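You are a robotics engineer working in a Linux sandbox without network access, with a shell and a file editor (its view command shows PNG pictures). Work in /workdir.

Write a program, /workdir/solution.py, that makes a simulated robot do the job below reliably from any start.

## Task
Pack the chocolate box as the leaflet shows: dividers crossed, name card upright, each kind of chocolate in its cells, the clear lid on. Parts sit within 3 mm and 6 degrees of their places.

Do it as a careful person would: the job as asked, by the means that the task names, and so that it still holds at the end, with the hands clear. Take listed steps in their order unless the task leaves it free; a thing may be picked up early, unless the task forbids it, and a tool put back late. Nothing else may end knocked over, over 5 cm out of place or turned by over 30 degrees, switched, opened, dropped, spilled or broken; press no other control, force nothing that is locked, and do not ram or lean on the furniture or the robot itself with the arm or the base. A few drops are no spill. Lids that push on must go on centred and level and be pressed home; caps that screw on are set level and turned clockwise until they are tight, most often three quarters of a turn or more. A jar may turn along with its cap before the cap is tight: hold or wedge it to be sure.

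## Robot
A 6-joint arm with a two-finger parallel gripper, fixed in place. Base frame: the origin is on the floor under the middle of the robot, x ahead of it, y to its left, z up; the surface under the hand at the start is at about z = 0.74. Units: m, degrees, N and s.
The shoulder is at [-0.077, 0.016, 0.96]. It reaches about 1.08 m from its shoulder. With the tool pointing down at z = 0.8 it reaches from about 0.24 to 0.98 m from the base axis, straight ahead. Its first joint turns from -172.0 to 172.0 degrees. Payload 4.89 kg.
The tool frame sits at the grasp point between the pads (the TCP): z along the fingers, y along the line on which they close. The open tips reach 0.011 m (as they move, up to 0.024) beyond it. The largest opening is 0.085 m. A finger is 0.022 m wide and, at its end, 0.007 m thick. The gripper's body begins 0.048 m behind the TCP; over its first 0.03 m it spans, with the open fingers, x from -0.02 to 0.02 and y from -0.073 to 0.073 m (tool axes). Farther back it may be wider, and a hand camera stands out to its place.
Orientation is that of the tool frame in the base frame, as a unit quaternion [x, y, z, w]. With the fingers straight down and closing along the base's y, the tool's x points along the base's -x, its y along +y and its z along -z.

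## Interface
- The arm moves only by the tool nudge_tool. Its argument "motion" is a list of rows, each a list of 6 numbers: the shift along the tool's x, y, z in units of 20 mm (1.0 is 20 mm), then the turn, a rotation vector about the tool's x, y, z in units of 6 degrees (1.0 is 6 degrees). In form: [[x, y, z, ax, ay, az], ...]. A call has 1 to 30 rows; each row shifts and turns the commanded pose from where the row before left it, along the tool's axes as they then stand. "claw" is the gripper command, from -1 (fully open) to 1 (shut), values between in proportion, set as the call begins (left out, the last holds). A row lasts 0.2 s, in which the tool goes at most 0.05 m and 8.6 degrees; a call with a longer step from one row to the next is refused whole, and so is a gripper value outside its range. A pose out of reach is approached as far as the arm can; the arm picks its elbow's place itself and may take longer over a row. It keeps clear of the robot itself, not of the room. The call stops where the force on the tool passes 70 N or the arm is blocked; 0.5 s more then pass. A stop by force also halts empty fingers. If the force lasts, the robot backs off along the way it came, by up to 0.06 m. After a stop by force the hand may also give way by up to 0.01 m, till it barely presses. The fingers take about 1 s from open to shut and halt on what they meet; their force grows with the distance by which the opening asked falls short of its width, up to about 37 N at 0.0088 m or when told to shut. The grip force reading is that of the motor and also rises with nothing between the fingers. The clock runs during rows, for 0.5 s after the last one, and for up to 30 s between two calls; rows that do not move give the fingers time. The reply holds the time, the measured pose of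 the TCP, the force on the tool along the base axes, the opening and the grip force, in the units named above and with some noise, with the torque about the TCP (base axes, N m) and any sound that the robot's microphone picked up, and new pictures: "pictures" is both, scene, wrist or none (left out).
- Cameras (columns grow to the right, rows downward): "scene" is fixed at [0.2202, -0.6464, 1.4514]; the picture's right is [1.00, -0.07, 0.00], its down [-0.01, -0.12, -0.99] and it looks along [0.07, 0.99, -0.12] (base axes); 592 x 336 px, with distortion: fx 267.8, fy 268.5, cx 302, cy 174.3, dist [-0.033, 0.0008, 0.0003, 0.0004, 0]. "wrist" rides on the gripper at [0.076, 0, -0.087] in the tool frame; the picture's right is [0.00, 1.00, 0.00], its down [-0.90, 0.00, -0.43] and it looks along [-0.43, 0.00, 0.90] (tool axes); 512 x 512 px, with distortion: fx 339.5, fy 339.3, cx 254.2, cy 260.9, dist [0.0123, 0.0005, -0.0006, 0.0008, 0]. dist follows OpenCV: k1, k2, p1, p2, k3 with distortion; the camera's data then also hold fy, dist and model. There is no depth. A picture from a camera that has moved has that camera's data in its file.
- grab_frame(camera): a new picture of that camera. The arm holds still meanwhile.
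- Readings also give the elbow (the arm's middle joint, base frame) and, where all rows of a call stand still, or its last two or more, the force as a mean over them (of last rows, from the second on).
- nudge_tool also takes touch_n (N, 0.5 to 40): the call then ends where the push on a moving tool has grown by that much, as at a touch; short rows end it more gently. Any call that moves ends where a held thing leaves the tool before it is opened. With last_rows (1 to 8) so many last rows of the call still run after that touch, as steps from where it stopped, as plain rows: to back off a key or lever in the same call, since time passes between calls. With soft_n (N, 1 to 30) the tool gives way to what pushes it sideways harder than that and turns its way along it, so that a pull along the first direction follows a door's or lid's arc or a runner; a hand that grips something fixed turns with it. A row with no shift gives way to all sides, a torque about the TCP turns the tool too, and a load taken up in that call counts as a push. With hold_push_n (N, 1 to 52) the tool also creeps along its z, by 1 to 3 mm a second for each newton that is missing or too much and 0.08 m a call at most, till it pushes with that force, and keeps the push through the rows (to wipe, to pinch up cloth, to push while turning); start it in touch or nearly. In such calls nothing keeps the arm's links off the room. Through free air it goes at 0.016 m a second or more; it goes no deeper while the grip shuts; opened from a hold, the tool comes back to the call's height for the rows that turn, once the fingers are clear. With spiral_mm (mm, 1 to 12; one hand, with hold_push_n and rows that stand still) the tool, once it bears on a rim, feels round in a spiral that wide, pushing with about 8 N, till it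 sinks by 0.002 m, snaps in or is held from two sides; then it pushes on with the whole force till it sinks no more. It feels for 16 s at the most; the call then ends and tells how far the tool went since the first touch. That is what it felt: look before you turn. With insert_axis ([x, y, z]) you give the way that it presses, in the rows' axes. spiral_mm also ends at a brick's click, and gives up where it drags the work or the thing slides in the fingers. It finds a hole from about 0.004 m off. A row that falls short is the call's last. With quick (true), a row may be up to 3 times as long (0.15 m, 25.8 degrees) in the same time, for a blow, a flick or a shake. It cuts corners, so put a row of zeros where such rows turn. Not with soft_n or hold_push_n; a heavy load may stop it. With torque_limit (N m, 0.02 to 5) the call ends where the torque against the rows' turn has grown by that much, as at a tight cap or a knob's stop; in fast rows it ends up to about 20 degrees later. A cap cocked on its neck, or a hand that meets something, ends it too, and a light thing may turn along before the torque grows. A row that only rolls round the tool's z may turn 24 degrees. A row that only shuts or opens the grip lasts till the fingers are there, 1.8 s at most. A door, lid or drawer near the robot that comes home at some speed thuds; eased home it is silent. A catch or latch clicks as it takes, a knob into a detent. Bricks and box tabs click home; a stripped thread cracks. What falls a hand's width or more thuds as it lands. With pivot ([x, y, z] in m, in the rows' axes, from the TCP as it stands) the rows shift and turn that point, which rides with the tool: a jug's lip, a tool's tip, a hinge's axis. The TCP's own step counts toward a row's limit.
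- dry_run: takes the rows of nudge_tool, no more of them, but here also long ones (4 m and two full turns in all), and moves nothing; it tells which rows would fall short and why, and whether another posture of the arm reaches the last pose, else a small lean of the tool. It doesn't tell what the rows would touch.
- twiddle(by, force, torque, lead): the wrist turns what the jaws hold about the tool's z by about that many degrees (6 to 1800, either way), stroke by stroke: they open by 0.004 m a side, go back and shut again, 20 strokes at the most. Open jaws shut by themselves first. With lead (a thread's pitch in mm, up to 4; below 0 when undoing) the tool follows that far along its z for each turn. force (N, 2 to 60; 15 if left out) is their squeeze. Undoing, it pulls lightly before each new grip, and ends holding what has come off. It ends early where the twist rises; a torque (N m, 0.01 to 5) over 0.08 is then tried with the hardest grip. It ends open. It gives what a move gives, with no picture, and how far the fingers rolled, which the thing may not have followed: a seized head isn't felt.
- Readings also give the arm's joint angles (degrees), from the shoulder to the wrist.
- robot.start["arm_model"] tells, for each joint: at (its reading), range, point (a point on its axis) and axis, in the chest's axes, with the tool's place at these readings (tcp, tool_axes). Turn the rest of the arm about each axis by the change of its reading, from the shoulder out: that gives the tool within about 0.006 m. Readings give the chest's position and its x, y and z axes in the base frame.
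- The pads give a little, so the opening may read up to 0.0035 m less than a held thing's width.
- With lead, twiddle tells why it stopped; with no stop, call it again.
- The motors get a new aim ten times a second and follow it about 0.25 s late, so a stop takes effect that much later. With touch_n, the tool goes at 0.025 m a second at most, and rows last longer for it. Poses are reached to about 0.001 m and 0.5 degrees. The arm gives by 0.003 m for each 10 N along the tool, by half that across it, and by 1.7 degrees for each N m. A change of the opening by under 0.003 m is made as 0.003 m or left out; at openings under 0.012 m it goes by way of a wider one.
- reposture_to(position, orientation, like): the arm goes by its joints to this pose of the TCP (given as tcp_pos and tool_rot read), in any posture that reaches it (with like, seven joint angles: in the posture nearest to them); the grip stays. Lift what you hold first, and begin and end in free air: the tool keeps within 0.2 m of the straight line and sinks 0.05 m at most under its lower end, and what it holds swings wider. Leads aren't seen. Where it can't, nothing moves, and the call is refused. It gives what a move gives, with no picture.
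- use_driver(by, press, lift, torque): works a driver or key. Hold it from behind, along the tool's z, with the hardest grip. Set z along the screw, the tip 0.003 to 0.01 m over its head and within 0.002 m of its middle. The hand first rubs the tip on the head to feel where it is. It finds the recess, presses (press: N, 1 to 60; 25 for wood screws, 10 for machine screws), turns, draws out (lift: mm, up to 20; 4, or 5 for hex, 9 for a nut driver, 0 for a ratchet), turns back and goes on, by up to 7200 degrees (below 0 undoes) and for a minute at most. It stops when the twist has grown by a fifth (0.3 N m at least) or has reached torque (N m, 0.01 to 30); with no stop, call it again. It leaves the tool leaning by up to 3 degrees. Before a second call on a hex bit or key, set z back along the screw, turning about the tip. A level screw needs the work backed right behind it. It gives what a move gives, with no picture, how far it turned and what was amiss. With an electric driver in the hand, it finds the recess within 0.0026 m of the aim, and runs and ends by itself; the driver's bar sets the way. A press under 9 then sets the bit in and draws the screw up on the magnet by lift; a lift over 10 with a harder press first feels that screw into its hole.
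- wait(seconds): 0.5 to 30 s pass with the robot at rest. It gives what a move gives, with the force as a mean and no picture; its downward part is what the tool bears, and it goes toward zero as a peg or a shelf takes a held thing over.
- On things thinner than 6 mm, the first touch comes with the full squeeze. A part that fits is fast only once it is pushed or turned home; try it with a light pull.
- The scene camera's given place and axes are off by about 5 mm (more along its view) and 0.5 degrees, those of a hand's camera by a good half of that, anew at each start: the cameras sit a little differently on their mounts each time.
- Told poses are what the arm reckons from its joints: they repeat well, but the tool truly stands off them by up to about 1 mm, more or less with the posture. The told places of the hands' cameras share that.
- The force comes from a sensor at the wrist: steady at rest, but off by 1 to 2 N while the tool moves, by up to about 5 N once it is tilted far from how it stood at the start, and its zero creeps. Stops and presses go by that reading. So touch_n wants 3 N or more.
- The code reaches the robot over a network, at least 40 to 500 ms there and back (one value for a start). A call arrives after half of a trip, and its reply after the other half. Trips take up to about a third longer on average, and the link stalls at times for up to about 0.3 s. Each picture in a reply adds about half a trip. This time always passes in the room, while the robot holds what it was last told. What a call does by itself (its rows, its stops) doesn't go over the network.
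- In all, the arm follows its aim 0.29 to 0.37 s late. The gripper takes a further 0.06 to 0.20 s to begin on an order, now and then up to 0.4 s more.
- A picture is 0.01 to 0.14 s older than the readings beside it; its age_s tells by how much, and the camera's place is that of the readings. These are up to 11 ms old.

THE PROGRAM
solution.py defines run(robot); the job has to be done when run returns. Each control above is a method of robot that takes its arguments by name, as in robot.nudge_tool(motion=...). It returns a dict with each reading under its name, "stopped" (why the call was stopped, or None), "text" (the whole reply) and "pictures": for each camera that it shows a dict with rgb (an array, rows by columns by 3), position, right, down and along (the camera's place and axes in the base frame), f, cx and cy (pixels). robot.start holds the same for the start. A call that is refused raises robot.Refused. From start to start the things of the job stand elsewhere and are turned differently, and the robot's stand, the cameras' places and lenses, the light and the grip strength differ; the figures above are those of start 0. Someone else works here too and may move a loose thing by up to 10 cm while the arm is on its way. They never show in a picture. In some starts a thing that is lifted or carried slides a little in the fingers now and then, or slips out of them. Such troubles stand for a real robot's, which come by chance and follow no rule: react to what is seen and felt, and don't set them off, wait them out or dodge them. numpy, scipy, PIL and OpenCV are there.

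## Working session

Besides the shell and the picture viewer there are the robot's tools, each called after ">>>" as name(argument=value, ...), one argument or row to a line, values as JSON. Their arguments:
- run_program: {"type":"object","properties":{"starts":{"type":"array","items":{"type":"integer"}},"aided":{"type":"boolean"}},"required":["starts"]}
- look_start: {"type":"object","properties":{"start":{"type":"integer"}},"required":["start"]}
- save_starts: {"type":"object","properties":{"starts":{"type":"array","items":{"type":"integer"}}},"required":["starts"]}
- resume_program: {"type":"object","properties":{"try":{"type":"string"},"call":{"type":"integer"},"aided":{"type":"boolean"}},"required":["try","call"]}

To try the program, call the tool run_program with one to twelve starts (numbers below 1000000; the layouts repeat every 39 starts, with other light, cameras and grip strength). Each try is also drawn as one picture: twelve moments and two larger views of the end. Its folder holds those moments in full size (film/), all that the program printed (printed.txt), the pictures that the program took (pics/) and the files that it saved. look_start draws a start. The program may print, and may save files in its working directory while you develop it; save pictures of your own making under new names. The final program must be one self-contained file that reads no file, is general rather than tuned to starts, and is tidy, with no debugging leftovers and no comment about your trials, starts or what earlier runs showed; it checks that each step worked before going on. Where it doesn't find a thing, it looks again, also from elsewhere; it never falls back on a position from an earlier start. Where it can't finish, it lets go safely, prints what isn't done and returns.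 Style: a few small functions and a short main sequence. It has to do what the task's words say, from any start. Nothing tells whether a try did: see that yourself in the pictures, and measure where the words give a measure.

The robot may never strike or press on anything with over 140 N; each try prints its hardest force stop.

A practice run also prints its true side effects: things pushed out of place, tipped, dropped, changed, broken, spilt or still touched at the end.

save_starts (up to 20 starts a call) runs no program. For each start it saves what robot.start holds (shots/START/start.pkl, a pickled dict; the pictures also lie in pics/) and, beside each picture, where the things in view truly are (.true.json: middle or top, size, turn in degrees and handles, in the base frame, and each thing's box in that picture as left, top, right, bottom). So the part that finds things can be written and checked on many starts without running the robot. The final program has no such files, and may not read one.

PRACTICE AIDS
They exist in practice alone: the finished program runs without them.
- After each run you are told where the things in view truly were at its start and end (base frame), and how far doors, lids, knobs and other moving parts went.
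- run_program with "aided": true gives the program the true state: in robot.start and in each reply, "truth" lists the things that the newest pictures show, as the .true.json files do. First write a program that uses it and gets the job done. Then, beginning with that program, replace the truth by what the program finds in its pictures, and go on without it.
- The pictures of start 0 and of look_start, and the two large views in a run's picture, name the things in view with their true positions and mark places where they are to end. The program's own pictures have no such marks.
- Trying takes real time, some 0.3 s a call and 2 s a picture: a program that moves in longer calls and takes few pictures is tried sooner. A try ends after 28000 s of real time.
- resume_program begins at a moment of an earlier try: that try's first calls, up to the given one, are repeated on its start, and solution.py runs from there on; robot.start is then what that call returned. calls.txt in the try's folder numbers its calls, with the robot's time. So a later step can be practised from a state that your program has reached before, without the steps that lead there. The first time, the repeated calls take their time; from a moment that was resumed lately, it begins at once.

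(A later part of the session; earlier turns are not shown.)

>>> run_program(
  starts=[118,122,101,104,107,112],
)

```text
start 118: the program ran to its end; ended at 2883 s after 1384 calls; force stops 0; side effects: none; picture: runs/032_start118/film.png
truly, at the start (base frame, m): chocolate box middle [0.68, 0.227, 0.751], turned 0.0 degrees; long divider middle [0.697, 0.484, 0.756], turned -93.0 degrees; long divider middle [0.729, 0.482, 0.756], turned -93.0 degrees; short divider middle [0.761, 0.48, 0.756], turned -93.0 degrees; short divider middle [0.793, 0.478, 0.756], turned -93.0 degrees; short divider middle [0.825, 0.476, 0.756], turned -93.0 degrees; name card middle [0.857, 0.474, 0.764], turned -93.0 degrees; dark chocolate middle [0.845, 0.155, 0.754], turned -141.0 degrees; dark chocolate middle [0.82, 0.073, 0.764], turned 14.0 degrees; dark chocolate middle [0.84, -0.043, 0.764], turned 127.0 degrees; dark chocolate middle [0.897, -0.089, 0.758], turned -117.0 degrees; milk chocolate middle [0.681, 0.108, 0.751], turned 56.0 degrees; milk chocolate middle [0.612, 0.056, 0.751], turned -114.0 degrees; milk chocolate middle [0.795, -0.196, 0.751], turned -9.0 degrees; milk chocolate middle [0.733, -0.172, 0.751], turned 152.0 degrees; pink chocolate middle [0.769, 0.339, 0.752], turned 65.0 degrees
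truly, at the end (base frame, m): chocolate box middle [0.706, 0.202, 0.751], turned 16.0 degrees; long divider middle [0.701, 0.217, 0.753], turned -164.0 degrees; long divider middle [0.713, 0.179, 0.753], turned -164.0 degrees; short divider middle [0.708, 0.198, 0.753], turned -73.0 degrees; short divider middle [0.669, 0.187, 0.753], turned -72.0 degrees; short divider middle [0.746, 0.209, 0.753], turned -73.0 degrees; name card middle [0.689, 0.262, 0.761], turned 16.0 degrees; dark chocolate middle [0.727, 0.203, 0.759], turned -124.0 degrees; dark chocolate middle [0.775, 0.176, 0.759], turned 27.0 degrees; dark chocolate middle [0.689, 0.194, 0.759], turned 68.0 degrees; dark chocolate middle [0.637, 0.221, 0.759], turned -29.0 degrees; milk chocolate middle [0.764, 0.214, 0.756], turned 107.0 degrees; milk chocolate middle [0.698, 0.154, 0.756], turned 15.0 degrees; milk chocolate middle [0.651, 0.183, 0.756], turned -75.0 degrees; milk chocolate middle [0.715, 0.241, 0.756], turned -73.0 degrees; pink chocolate middle [0.755, 0.252, 0.757], turned 153.0 degrees
Trying again: it slipped out of the fingers
Trying again: it slipped out of the fingers
Trying again: the milk chocolate is not between the fingers
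Trying again: the milk chocolate is not between the fingers
Trying again: the milk chocolate is not between the fingers
Trying again: the milk chocolate is not between the fingers
Trying again: the milk chocolate is not between the fingers
Trying again: it slipped out of the fingers
Trying again: the milk chocolate is not between the fingers
Trying again: the milk chocolate is not between the fingers
Trying again: the milk chocolate is not between the fingers
Trying again: the milk chocolate is not between the fingers
Trying again: it slipped out of the fingers
Trying again: the milk chocolate is not between the fingers
Trying again: the milk chocolate is not between the fingers
Trying again: the milk chocolate is not between the fingers
Trying again: the milk chocolate is not between the fingers
Trying again: it slipped out of the fingers
Trying again: the milk chocolate is not between the fingers
Trying again: the milk chocolate is not between the fingers
Trying again: the milk chocolate is not between the fingers
Trying again: the milk chocolate is not between the fingers
Trying again: the milk chocolate is not between the fingers
Trying again: the milk chocolate is not between the fingers
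Trying again: it slipped out of the fingers
Trying again: it slipped out of the fingers
Trying again: it slipped out of the fingers
Trying again: it slipped out of the fingers
The box is packed.

start 122: the program ran to its end; ended at 2478 s after 1115 calls; force stops 0; side effects: none; picture: runs/032_start122/film.png
truly, at the start (base frame, m): chocolate box middle [0.383, 0.589, 0.751], turned -18.0 degrees; long divider middle [0.186, 0.492, 0.756], turned 20.0 degrees; long divider middle [0.175, 0.522, 0.756], turned 20.0 degrees; short divider middle [0.164, 0.552, 0.756], turned 20.0 degrees; short divider middle [0.153, 0.582, 0.756], turned 20.0 degrees; short divider middle [0.142, 0.612, 0.756], turned 20.0 degrees; name card middle [0.131, 0.642, 0.764], turned 20.0 degrees; dark chocolate middle [0.653, 0.66, 0.764], turned 12.0 degrees; dark chocolate middle [0.567, 0.739, 0.754], turned -169.0 degrees; dark chocolate middle [0.635, 0.732, 0.754], turned -179.0 degrees; dark chocolate middle [0.788, 0.739, 0.754], turned -156.0 degrees; milk chocolate middle [0.407, 0.433, 0.751], turned 2.0 degrees; milk chocolate middle [0.582, 0.68, 0.761], turned -27.0 degrees; milk chocolate middle [0.824, 0.503, 0.751], turned -36.0 degrees; milk chocolate middle [0.46, 0.422, 0.751], turned -114.0 degrees; pink chocolate middle [0.67, 0.555, 0.762], turned 50.0 degrees
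truly, at the end (base frame, m): chocolate box middle [0.384, 0.59, 0.751], turned -18.0 degrees; long divider middle [0.389, 0.605, 0.753], turned -18.0 degrees; long divider middle [0.376, 0.567, 0.753], turned -18.0 degrees; short divider middle [0.383, 0.586, 0.753], turned 71.0 degrees; short divider middle [0.345, 0.599, 0.753], turned 71.0 degrees; short divider middle [0.421, 0.574, 0.753], turned 70.0 degrees; name card middle [0.404, 0.648, 0.761], turned -18.0 degrees; dark chocolate middle [0.338, 0.643, 0.759], turned 24.0 degrees; dark chocolate middle [0.434, 0.694, 0.753], turned -92.0 degrees; dark chocolate middle [0.364, 0.592, 0.759], turned -153.0 degrees; dark chocolate middle [0.404, 0.58, 0.759], turned 170.0 degrees; milk chocolate middle [0.341, 0.416, 0.752], turned 46.0 degrees; milk chocolate middle [0.326, 0.605, 0.756], turned -19.0 degrees; milk chocolate middle [0.44, 0.568, 0.756], turned -19.0 degrees; milk chocolate middle [0.415, 0.619, 0.756], turned -109.0 degrees; pink chocolate middle [0.18, 0.588, 0.766], turned 56.0 degrees
Trying again: it slipped out of the fingers
Trying again: it slipped out of the fingers
Trying again: no white chocolate is where one seemed to be
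Trying again: it slipped out of the fingers
Trying again: it slipped out of the fingers
Trying again: it slipped out of the fingers
Trying again: it slipped out of the fingers
Trying again: no pink chocolate is to be seen
Trying again: no pink chocolate is to be seen
Trying again: no pink chocolate is to be seen
Trying again: no pink chocolate is to be seen
Trying again: no pink chocolate is to be seen
Trying again: no pink chocolate is to be seen
Trying again: no pink chocolate is to be seen
Trying again: no pink chocolate is to be seen
Trying again: no pink chocolate is to be seen
Trying again: no pink chocolate is to be seen
Trying again: no pink chocolate is to be seen
Trying again: no pink chocolate is to be seen
Trying again: no pink chocolate is to be seen
Trying again: no pink chocolate is to be seen
Trying again: no pink chocolate is to be seen
Trying again: no pink chocolate is to be seen
Trying again: no pink chocolate is to be seen
Trying again: no pink chocolate is to be seen
Trying again: no pink chocolate is to be seen
Trying again: no pink chocolate is to be seen
Trying again: no pink chocolate is to be seen
Trying again: no pink chocolate is to be seen
Trying again: no pink chocolate is to be seen
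Trying again: no pink chocolate is to be seen
Not done: chocolates, lid

start 101: the program ran to its end; ended at 1352 s after 663 calls; force stops 0; side effects: none; picture: runs/032_start101/film.png
truly, at the start (base frame, m): chocolate box middle [0.309, 0.666, 0.751], turned -2.0 degrees; long divider middle [0.128, 0.585, 0.756], turned 28.0 degrees; long divider middle [0.113, 0.613, 0.756], turned 28.0 degrees; short divider middle [0.098, 0.642, 0.756], turned 28.0 degrees; short divider middle [0.084, 0.67, 0.756], turned 28.0 degrees; short divider middle [0.069, 0.698, 0.756], turned 28.0 degrees; name card middle [0.054, 0.727, 0.764], turned 28.0 degrees; dark chocolate middle [0.69, 0.762, 0.754], turned -144.0 degrees; dark chocolate middle [0.408, 0.538, 0.754], turned -47.0 degrees; dark chocolate middle [0.627, 0.831, 0.754], turned 69.0 degrees; dark chocolate middle [0.514, 0.439, 0.754], turned 166.0 degrees; milk chocolate middle [0.319, 0.508, 0.751], turned 113.0 degrees; milk chocolate middle [0.47, 0.854, 0.751], turned 174.0 degrees; milk chocolate middle [0.621, 0.5, 0.751], turned -133.0 degrees; milk chocolate middle [0.458, 0.469, 0.751], turned -48.0 degrees; pink chocolate middle [0.743, 0.676, 0.752], turned -53.0 degrees
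truly, at the end (base frame, m): chocolate box middle [0.309, 0.667, 0.751], turned -2.0 degrees; long divider middle [0.309, 0.683, 0.753], turned -2.0 degrees; long divider middle [0.308, 0.643, 0.753], turned -2.0 degrees; short divider middle [0.309, 0.664, 0.753], turned 89.0 degrees; short divider middle [0.269, 0.665, 0.753], turned 88.0 degrees; short divider middle [0.349, 0.662, 0.753], turned 88.0 degrees; name card middle [0.31, 0.729, 0.761], turned -2.0 degrees; dark chocolate middle [0.367, 0.621, 0.759], turned -123.0 degrees; dark chocolate middle [0.25, 0.705, 0.759], turned -20.0 degrees; dark chocolate middle [0.289, 0.664, 0.759], turned 114.0 degrees; dark chocolate middle [0.328, 0.662, 0.759], turned 134.0 degrees; milk chocolate middle [0.287, 0.624, 0.756], turned -92.0 degrees; milk chocolate middle [0.367, 0.66, 0.756], turned 177.0 degrees; milk chocolate middle [0.248, 0.665, 0.756], turned -92.0 degrees; milk chocolate middle [0.33, 0.703, 0.756], turned -1.0 degrees; pink chocolate middle [0.247, 0.624, 0.757], turned -41.0 degrees
Trying again: it slipped out of the fingers
Trying again: no pink chocolate is where one seemed to be
Trying again: it slipped out of the fingers
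Trying again: it slipped out of the fingers
Trying again: it slipped out of the fingers
The box is packed.

start 104: the program ran to its end; ended at 5418 s after 2532 calls; force stops 0; side effects: none; picture: runs/032_start104/film.png
truly, at the start (base frame, m): chocolate box middle [0.424, 0.596, 0.751], turned 4.0 degrees; long divider middle [0.15, 0.63, 0.756], turned -24.0 degrees; long divider middle [0.163, 0.659, 0.756], turned -24.0 degrees; short divider middle [0.176, 0.688, 0.756], turned -24.0 degrees; short divider middle [0.189, 0.717, 0.756], turned -24.0 degrees; short divider middle [0.202, 0.747, 0.756], turned -24.0 degrees; name card middle [0.215, 0.776, 0.764], turned -24.0 degrees; dark chocolate middle [0.428, 0.368, 0.754], turned 154.0 degrees; dark chocolate middle [0.457, 0.422, 0.754], turned -54.0 degrees; dark chocolate middle [0.768, 0.487, 0.754], turned -23.0 degrees; dark chocolate middle [0.58, 0.747, 0.754], turned 135.0 degrees; milk chocolate middle [0.256, 0.557, 0.751], turned 64.0 degrees; milk chocolate middle [0.75, 0.556, 0.761], turned 59.0 degrees; milk chocolate middle [0.625, 0.701, 0.751], turned -118.0 degrees; milk chocolate middle [0.571, 0.413, 0.751], turned -39.0 degrees; pink chocolate middle [0.683, 0.453, 0.752], turned 64.0 degrees
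truly, at the end (base frame, m): chocolate box middle [0.426, 0.612, 0.751], turned 7.0 degrees; long divider middle [0.424, 0.628, 0.753], turned -173.0 degrees; long divider middle [0.429, 0.588, 0.753], turned -173.0 degrees; short divider middle [0.427, 0.608, 0.753], turned -82.0 degrees; short divider middle [0.387, 0.603, 0.753], turned -83.0 degrees; short divider middle [0.466, 0.613, 0.753], turned -83.0 degrees; name card middle [0.419, 0.673, 0.761], turned 7.0 degrees; dark chocolate middle [0.428, 0.368, 0.754], turned 154.0 degrees; dark chocolate middle [0.406, 0.605, 0.759], turned 15.0 degrees; dark chocolate middle [0.361, 0.638, 0.759], turned 29.0 degrees; dark chocolate middle [-0.003, 0.56, 0.753], turned 93.0 degrees; milk chocolate middle [0.44, 0.656, 0.756], turned 97.0 degrees; milk chocolate middle [0.366, 0.6, 0.756], turned 98.0 degrees; milk chocolate middle [0.625, 0.701, 0.751], turned -118.0 degrees; milk chocolate middle [0.571, 0.413, 0.751], turned -39.0 degrees; pink chocolate middle [0.48, 0.654, 0.757], turned 131.0 degrees
Trying again: it slipped out of the fingers
Trying again: it slipped out of the fingers
Trying again: it slipped out of the fingers
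Trying again: the chocolates do not stay in their cells
Trying again: the chocolates do not stay in their cells
Trying again: the chocolates do not stay in their cells
Trying again: the chocolates do not stay in their cells
Trying again: the chocolates do not stay in their cells
Trying again: the chocolates do not stay in their cells
Trying again: the chocolates do not stay in their cells
Trying again: the chocolates do not stay in their cells
Trying again: the chocolates do not stay in their cells
Trying again: the chocolates do not stay in their cells
Trying again: the chocolates do not stay in their cells
Trying again: the chocolates do not stay in their cells
Trying again: the chocolates do not stay in their cells
Trying again: the chocolates do not stay in their cells
Trying again: the chocolates do not stay in their cells
Trying again: the chocolates do not stay in their cells
Trying again: the chocolates do not stay in their cells
Trying again: the chocolates do not stay in their cells
Trying again: the chocolates do not stay in their cells
Trying again: the chocolates do not stay in their cells
Trying again: the chocolates do not stay in their cells
Trying again: the chocolates do not stay in their cells
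Trying again: the chocolates do not stay in their cells
Trying again: the chocolates do not stay in their cells
Trying again: the chocolates do not stay in their cells
Trying again: the chocolates do not stay in their cells
Trying again: the chocolates do not stay in their cells
Not done: chocolates, lid

start 107: the program ran to its end; ended at 1960 s after 873 calls; force stops 0; side effects: none; picture: runs/032_start107/film.png
truly, at the start (base frame, m): chocolate box middle [0.325, 0.595, 0.751], turned 96.0 degrees; long divider middle [0.138, 0.46, 0.756], turned 8.0 degrees; long divider middle [0.134, 0.492, 0.756], turned 8.0 degrees; short divider middle [0.129, 0.523, 0.756], turned 8.0 degrees; short divider middle [0.124, 0.555, 0.756], turned 8.0 degrees; short divider middle [0.12, 0.587, 0.756], turned 8.0 degrees; name card middle [0.115, 0.618, 0.764], turned 8.0 degrees; dark chocolate middle [0.517, 0.824, 0.754], turned 33.0 degrees; dark chocolate middle [0.536, 0.571, 0.764], turned -129.0 degrees; dark chocolate middle [0.445, 0.498, 0.754], turned -51.0 degrees; dark chocolate middle [0.713, 0.496, 0.754], turned 87.0 degrees; milk chocolate middle [0.665, 0.616, 0.761], turned -36.0 degrees; milk chocolate middle [0.486, 0.771, 0.751], turned -179.0 degrees; milk chocolate middle [0.364, 0.438, 0.751], turned -160.0 degrees; milk chocolate middle [0.615, 0.759, 0.751], turned -7.0 degrees; pink chocolate middle [0.64, 0.568, 0.762], turned 6.0 degrees
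truly, at the end (base frame, m): chocolate box middle [0.327, 0.596, 0.751], turned 96.0 degrees; long divider middle [0.311, 0.594, 0.753], turned 96.0 degrees; long divider middle [0.351, 0.599, 0.753], turned 96.0 degrees; short divider middle [0.331, 0.597, 0.753], turned 6.0 degrees; short divider middle [0.336, 0.557, 0.753], turned 6.0 degrees; short divider middle [0.327, 0.636, 0.753], turned 7.0 degrees; name card middle [0.265, 0.591, 0.761], turned 96.0 degrees; dark chocolate middle [0.365, 0.66, 0.759], turned 69.0 degrees; dark chocolate middle [0.329, 0.616, 0.759], turned -76.0 degrees; dark chocolate middle [0.333, 0.577, 0.759], turned -92.0 degrees; dark chocolate middle [0.297, 0.533, 0.759], turned 81.0 degrees; milk chocolate middle [0.337, 0.538, 0.756], turned -85.0 degrees; milk chocolate middle [0.324, 0.655, 0.756], turned -174.0 degrees; milk chocolate middle [0.289, 0.612, 0.756], turned -173.0 degrees; milk chocolate middle [0.373, 0.581, 0.756], turned -173.0 degrees; pink chocolate middle [0.285, 0.652, 0.757], turned 34.0 degrees
Trying again: it slipped out of the fingers
Trying again: it slipped out of the fingers
Trying again: it slipped out of the fingers
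Trying again: it slipped out of the fingers
Trying again: it slipped out of the fingers
Trying again: it slipped out of the fingers
Trying again: it slipped out of the fingers
The box is packed.

start 112: the program ran to its end; ended at 1369 s after 699 calls; force stops 0; side effects: none; picture: runs/032_start112/film.png
truly, at the start (base frame, m): chocolate box middle [0.781, 0.021, 0.751], turned -90.0 degrees; long divider middle [0.782, 0.317, 0.756], turned -119.0 degrees; long divider middle [0.81, 0.302, 0.756], turned -119.0 degrees; name card middle [0.922, 0.241, 0.764], turned -119.0 degrees; dark chocolate middle [0.862, -0.127, 0.764], turned -99.0 degrees; dark chocolate middle [0.795, -0.419, 0.754], turned -94.0 degrees; dark chocolate middle [0.648, 0.112, 0.754], turned -59.0 degrees; dark chocolate middle [0.686, -0.309, 0.754], turned -139.0 degrees; milk chocolate middle [0.973, -0.088, 0.751], turned -21.0 degrees; milk chocolate middle [0.864, -0.262, 0.761], turned -85.0 degrees; milk chocolate middle [0.767, -0.295, 0.761], turned 139.0 degrees; milk chocolate middle [0.656, -0.06, 0.751], turned -40.0 degrees; pink chocolate middle [0.952, -0.269, 0.752], turned 77.0 degrees; pink chocolate middle [0.566, -0.19, 0.752], turned -171.0 degrees; white chocolate middle [0.943, -0.173, 0.75], turned -52.0 degrees; white chocolate middle [0.594, 0.016, 0.75], turned -98.0 degrees
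truly, at the end (base frame, m): chocolate box middle [0.783, 0.021, 0.751], turned -90.0 degrees; long divider middle [0.799, 0.021, 0.753], turned 90.0 degrees; long divider middle [0.759, 0.021, 0.753], turned 90.0 degrees; short divider middle [0.78, 0.021, 0.753], turned 179.0 degrees; short divider middle [0.78, 0.061, 0.753], turned 179.0 degrees; short divider middle [0.78, -0.019, 0.753], turned 179.0 degrees; name card middle [0.845, 0.022, 0.761], turned -90.0 degrees; dark chocolate middle [0.82, 0.082, 0.759], turned -82.0 degrees; dark chocolate middle [0.779, 0.001, 0.759], turned -15.0 degrees; dark chocolate middle [0.739, -0.039, 0.759], turned -109.0 degrees; dark chocolate middle [0.779, 0.041, 0.759], turned -109.0 degrees; milk chocolate middle [0.739, 0.041, 0.756], turned 0.0 degrees; milk chocolate middle [0.78, -0.039, 0.756], turned -90.0 degrees; milk chocolate middle [0.818, 0.001, 0.756], turned -179.0 degrees; milk chocolate middle [0.779, 0.082, 0.756], turned -1.0 degrees; pink chocolate middle [0.82, -0.038, 0.757], turned 106.0 degrees
Trying again: it slipped out of the fingers
Trying again: it slipped out of the fingers
Trying again: it slipped out of the fingers
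Trying again: it slipped out of the fingers
The box is packed.
```

```bash
cd /workdir && grep -n "DROP\|TROUBLE\|find_stray.*choc\|centre_in\|^ lift_out\|fit_cell((., ., .)" runs/032_start104/dev.txt | cut -c1-150 | sed -n 1,30p; echo;  grep -n "DROP\|find_stray.*choc\|centre_in\|^ lift_out(\|fit_cell((., ., .)" runs/032_start118/dev.txt | cut -c1-150 | sed -n 1,14p
```

```text
266: move_aside TROUBLE it slipped out of the fingers
288:DROP at [517.1, 596.1, 855.1] yaw -114.15 tilt 180.0
291: set_in_cell TROUBLE it slipped out of the fingers
459: find_stray(., .) -> (milk chocolate, [0.3628, 0.5881, 0.764]) [0.1s]
467: fit_cell((., ., .), box [423.8, 596.1, 740.0] yaw 4.56 tilt 0.0, .) -> ([-0.0019, 0.0016], 0.6500) [0.0s]
478: centre_in_cell(., box [423.8, 596.1, 740.0] yaw 4.56 tilt 0.0, .) -> None [0.1s]
505:DROP at [462.4, 614.6, 855.1] yaw -167.54 tilt 180.0
508: set_in_cell TROUBLE it slipped out of the fingers
527: find_stray(., .) -> (dark chocolate, [0.4783, 0.6032, 0.764]) [0.1s]
542: lift_out(., ., dark chocolate, [0.4768, 0.6017, 0.756], [-0.0064, 0.561, 0.74]) -> None [0.1s]
554: find_stray(., .) -> (milk chocolate, [0.4345, 0.6371, 0.764]) [0.1s]
562: fit_cell((., ., .), box [423.5, 596.1, 740.0] yaw 4.59 tilt 0.0, .) -> ([-0.0061, 0.0065], 0.7500) [0.1s]
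573: centre_in_cell(., box [423.5, 596.1, 740.0] yaw 4.59 tilt 0.0, .) -> None [0.1s]
590: find_stray(., .) -> (milk chocolate, [0.4389, 0.6375, 0.764]) [0.2s]
598: fit_cell((., ., .), box [423.9, 596.5, 740.0] yaw 4.64 tilt 0.0, .) -> ([-0.0029, 0.0068], 0.7333) [0.1s]
609: centre_in_cell(., box [423.9, 596.5, 740.0] yaw 4.64 tilt 0.0, .) -> None [0.1s]
628: find_stray(., .) -> (milk chocolate, [0.4398, 0.6376, 0.764]) [0.2s]
636: fit_cell((., ., .), box [423.8, 596.6, 740.0] yaw 4.64 tilt 0.0, .) -> ([-0.0018, 0.0069], 0.7966) [0.1s]
647: centre_in_cell(., box [423.8, 596.6, 740.0] yaw 4.64 tilt 0.0, .) -> None [0.1s]
666: find_stray(., .) -> (milk chocolate, [0.4399, 0.6382, 0.764]) [0.1s]
674: fit_cell((., ., .), box [423.9, 597.2, 740.0] yaw 4.75 tilt 0.0, .) -> ([-0.0018, 0.0068], 0.7458) [0.1s]
685: centre_in_cell(., box [423.9, 597.2, 740.0] yaw 4.75 tilt 0.0, .) -> None [0.1s]
704: find_stray(., .) -> (milk chocolate, [0.4408, 0.6381, 0.764]) [0.2s]
712: fit_cell((., ., .), box [423.8, 597.1, 740.0] yaw 4.77 tilt 0.0, .) -> ([-0.001, 0.0069], 0.7627) [0.1s]
723: centre_in_cell(., box [423.8, 597.1, 740.0] yaw 4.77 tilt 0.0, .) -> None [0.1s]
740: find_stray(., .) -> (milk chocolate, [0.4408, 0.638, 0.764]) [0.2s]
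748: fit_cell((., ., .), box [423.8, 597.0, 740.0] yaw 4.78 tilt 0.0, .) -> ([-0.0011, 0.007], 0.7500) [0.1s]
759: centre_in_cell(., box [423.8, 597.0, 740.0] yaw 4.78 tilt 0.0, .) -> None [0.1s]
776: find_stray(., .) -> (milk chocolate, [0.4408, 0.638, 0.764]) [0.2s]
784: fit_cell((., ., .), box [423.8, 597.0, 740.0] yaw 4.75 tilt 0.0, .) -> ([-0.001, 0.0073], 0.7833) [0.1s]

305:DROP at [677.8, 247.1, 855.0] yaw -97.10 tilt 180.0
316: find_stray(., .) -> (white chocolate, [0.6801, 0.2496, 0.764]) [0.1s]
331: lift_out(., ., white chocolate, [0.6786, 0.2466, 0.772], [0.6653, -0.1224, 0.74]) -> None [0.1s]
442:DROP at [616.8, 190.7, 855.0] yaw -112.40 tilt 180.0
458: find_stray(., .) -> (milk chocolate, [0.6141, 0.1918, 0.764]) [0.1s]
485: find_stray(., .) -> (milk chocolate, [0.6188, 0.1922, 0.764]) [0.1s]
512: find_stray(., .) -> (milk chocolate, [0.621, 0.1844, 0.764]) [0.1s]
539: find_stray(., .) -> (milk chocolate, [0.6209, 0.1856, 0.764]) [0.1s]
566: find_stray(., .) -> (milk chocolate, [0.6228, 0.1846, 0.764]) [0.1s]
593: find_stray(., .) -> (milk chocolate, [0.6229, 0.1798, 0.764]) [0.1s]
620: find_stray(., .) -> (milk chocolate, [0.6243, 0.1807, 0.764]) [0.1s]
646: find_stray(., .) -> (milk chocolate, [0.63, 0.1838, 0.764]) [0.1s]
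673: find_stray(., .) -> (milk chocolate, [0.6299, 0.1836, 0.764]) [0.2s]
700: find_stray(., .) -> (milk chocolate, [0.6334, 0.182, 0.764]) [0.1s]
```

```bash
cd /workdir; ls; wc -l src/*.py; cat build.py; cat ed.py
```

```text
build.py
cal1.py
cb.py
ch.py
col.py
cov.py
crop.py
dv.py
e1.py
e2.py
e3.py
e4.py
ed.py
gain.py
geo.py
ic.py
lg.sh
lib0.py
m1.py
mm.py
mont.py
pics
runs
sh.sh
shapefit.py
shots
solution.py
src
start0
sv.py
t1.py
t10.py
t11.py
t12.py
t13.py
t14.py
t15.py
t16.py
t17.py
t18.py
t19.py
t2.py
t20.py
t21.py
t22.py
t23.py
t24.py
t25.py
t26.py
t27.py
t28.py
t29.py
t3.py
t4.py
t5.py
t6.py
t7.py
t8.py
t9.py
tmp
tt.py
vis.py
  578 src/a_core.py
  126 src/b_find.py
  146 src/c_parts.py
  119 src/d_sweets.py
  132 src/e_scene.py
  242 src/f_pack.py
   88 src/g_lid.py
  188 src/h_fallen.py
   39 src/y_main.py
   46 src/zdev.py
 1704 total
import sys,glob
parts=[open(f).read().strip() for f in sorted(glob.glob('src/[a-y]_*.py'))]
text='\n\n\n'.join(parts)+'\n'
if len(sys.argv)>1 and sys.argv[1]!='final':
    text+='\n\n'+open('src/zdev.py').read()
    for f in sys.argv[1:]:
        if f!='dev': text+='\n\n'+open(f).read()
open('solution.py','w').write(text)
compile(text,'solution.py','exec'); print(len(text.splitlines()),'lines')
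def sub(p,a,b,n=1):
    p='/workdir/src/'+p; s=open(p).read(); assert s.count(a)>=1,(p,a); open(p,'w').write(s.replace(a,b) if n==0 else s.replace(a,b,n))
def redef(p,name,new):
    """replace a top-level def/class, or a method (name starts with '.')"""
    import re
    p='/workdir/src/'+p; s=open(p).read()
    if name[0]=='.': m=re.search(r'^    def %s\(.*?(?=\n\n    def |\n\n    @|\n\n\n|\n?\Z)'%name[1:],s,re.S|re.M)
    else: m=re.search(r'^(def|class) %s\b.*?(?=\n\n\n|\n?\Z)'%name,s,re.S|re.M)
    assert m,(p,name); a,b=m.span()
    if not new: a-=2 if name[0]=='.' else 3
    open(p,'w').write(s[:a]+new.strip('\n')+s[b:])
```

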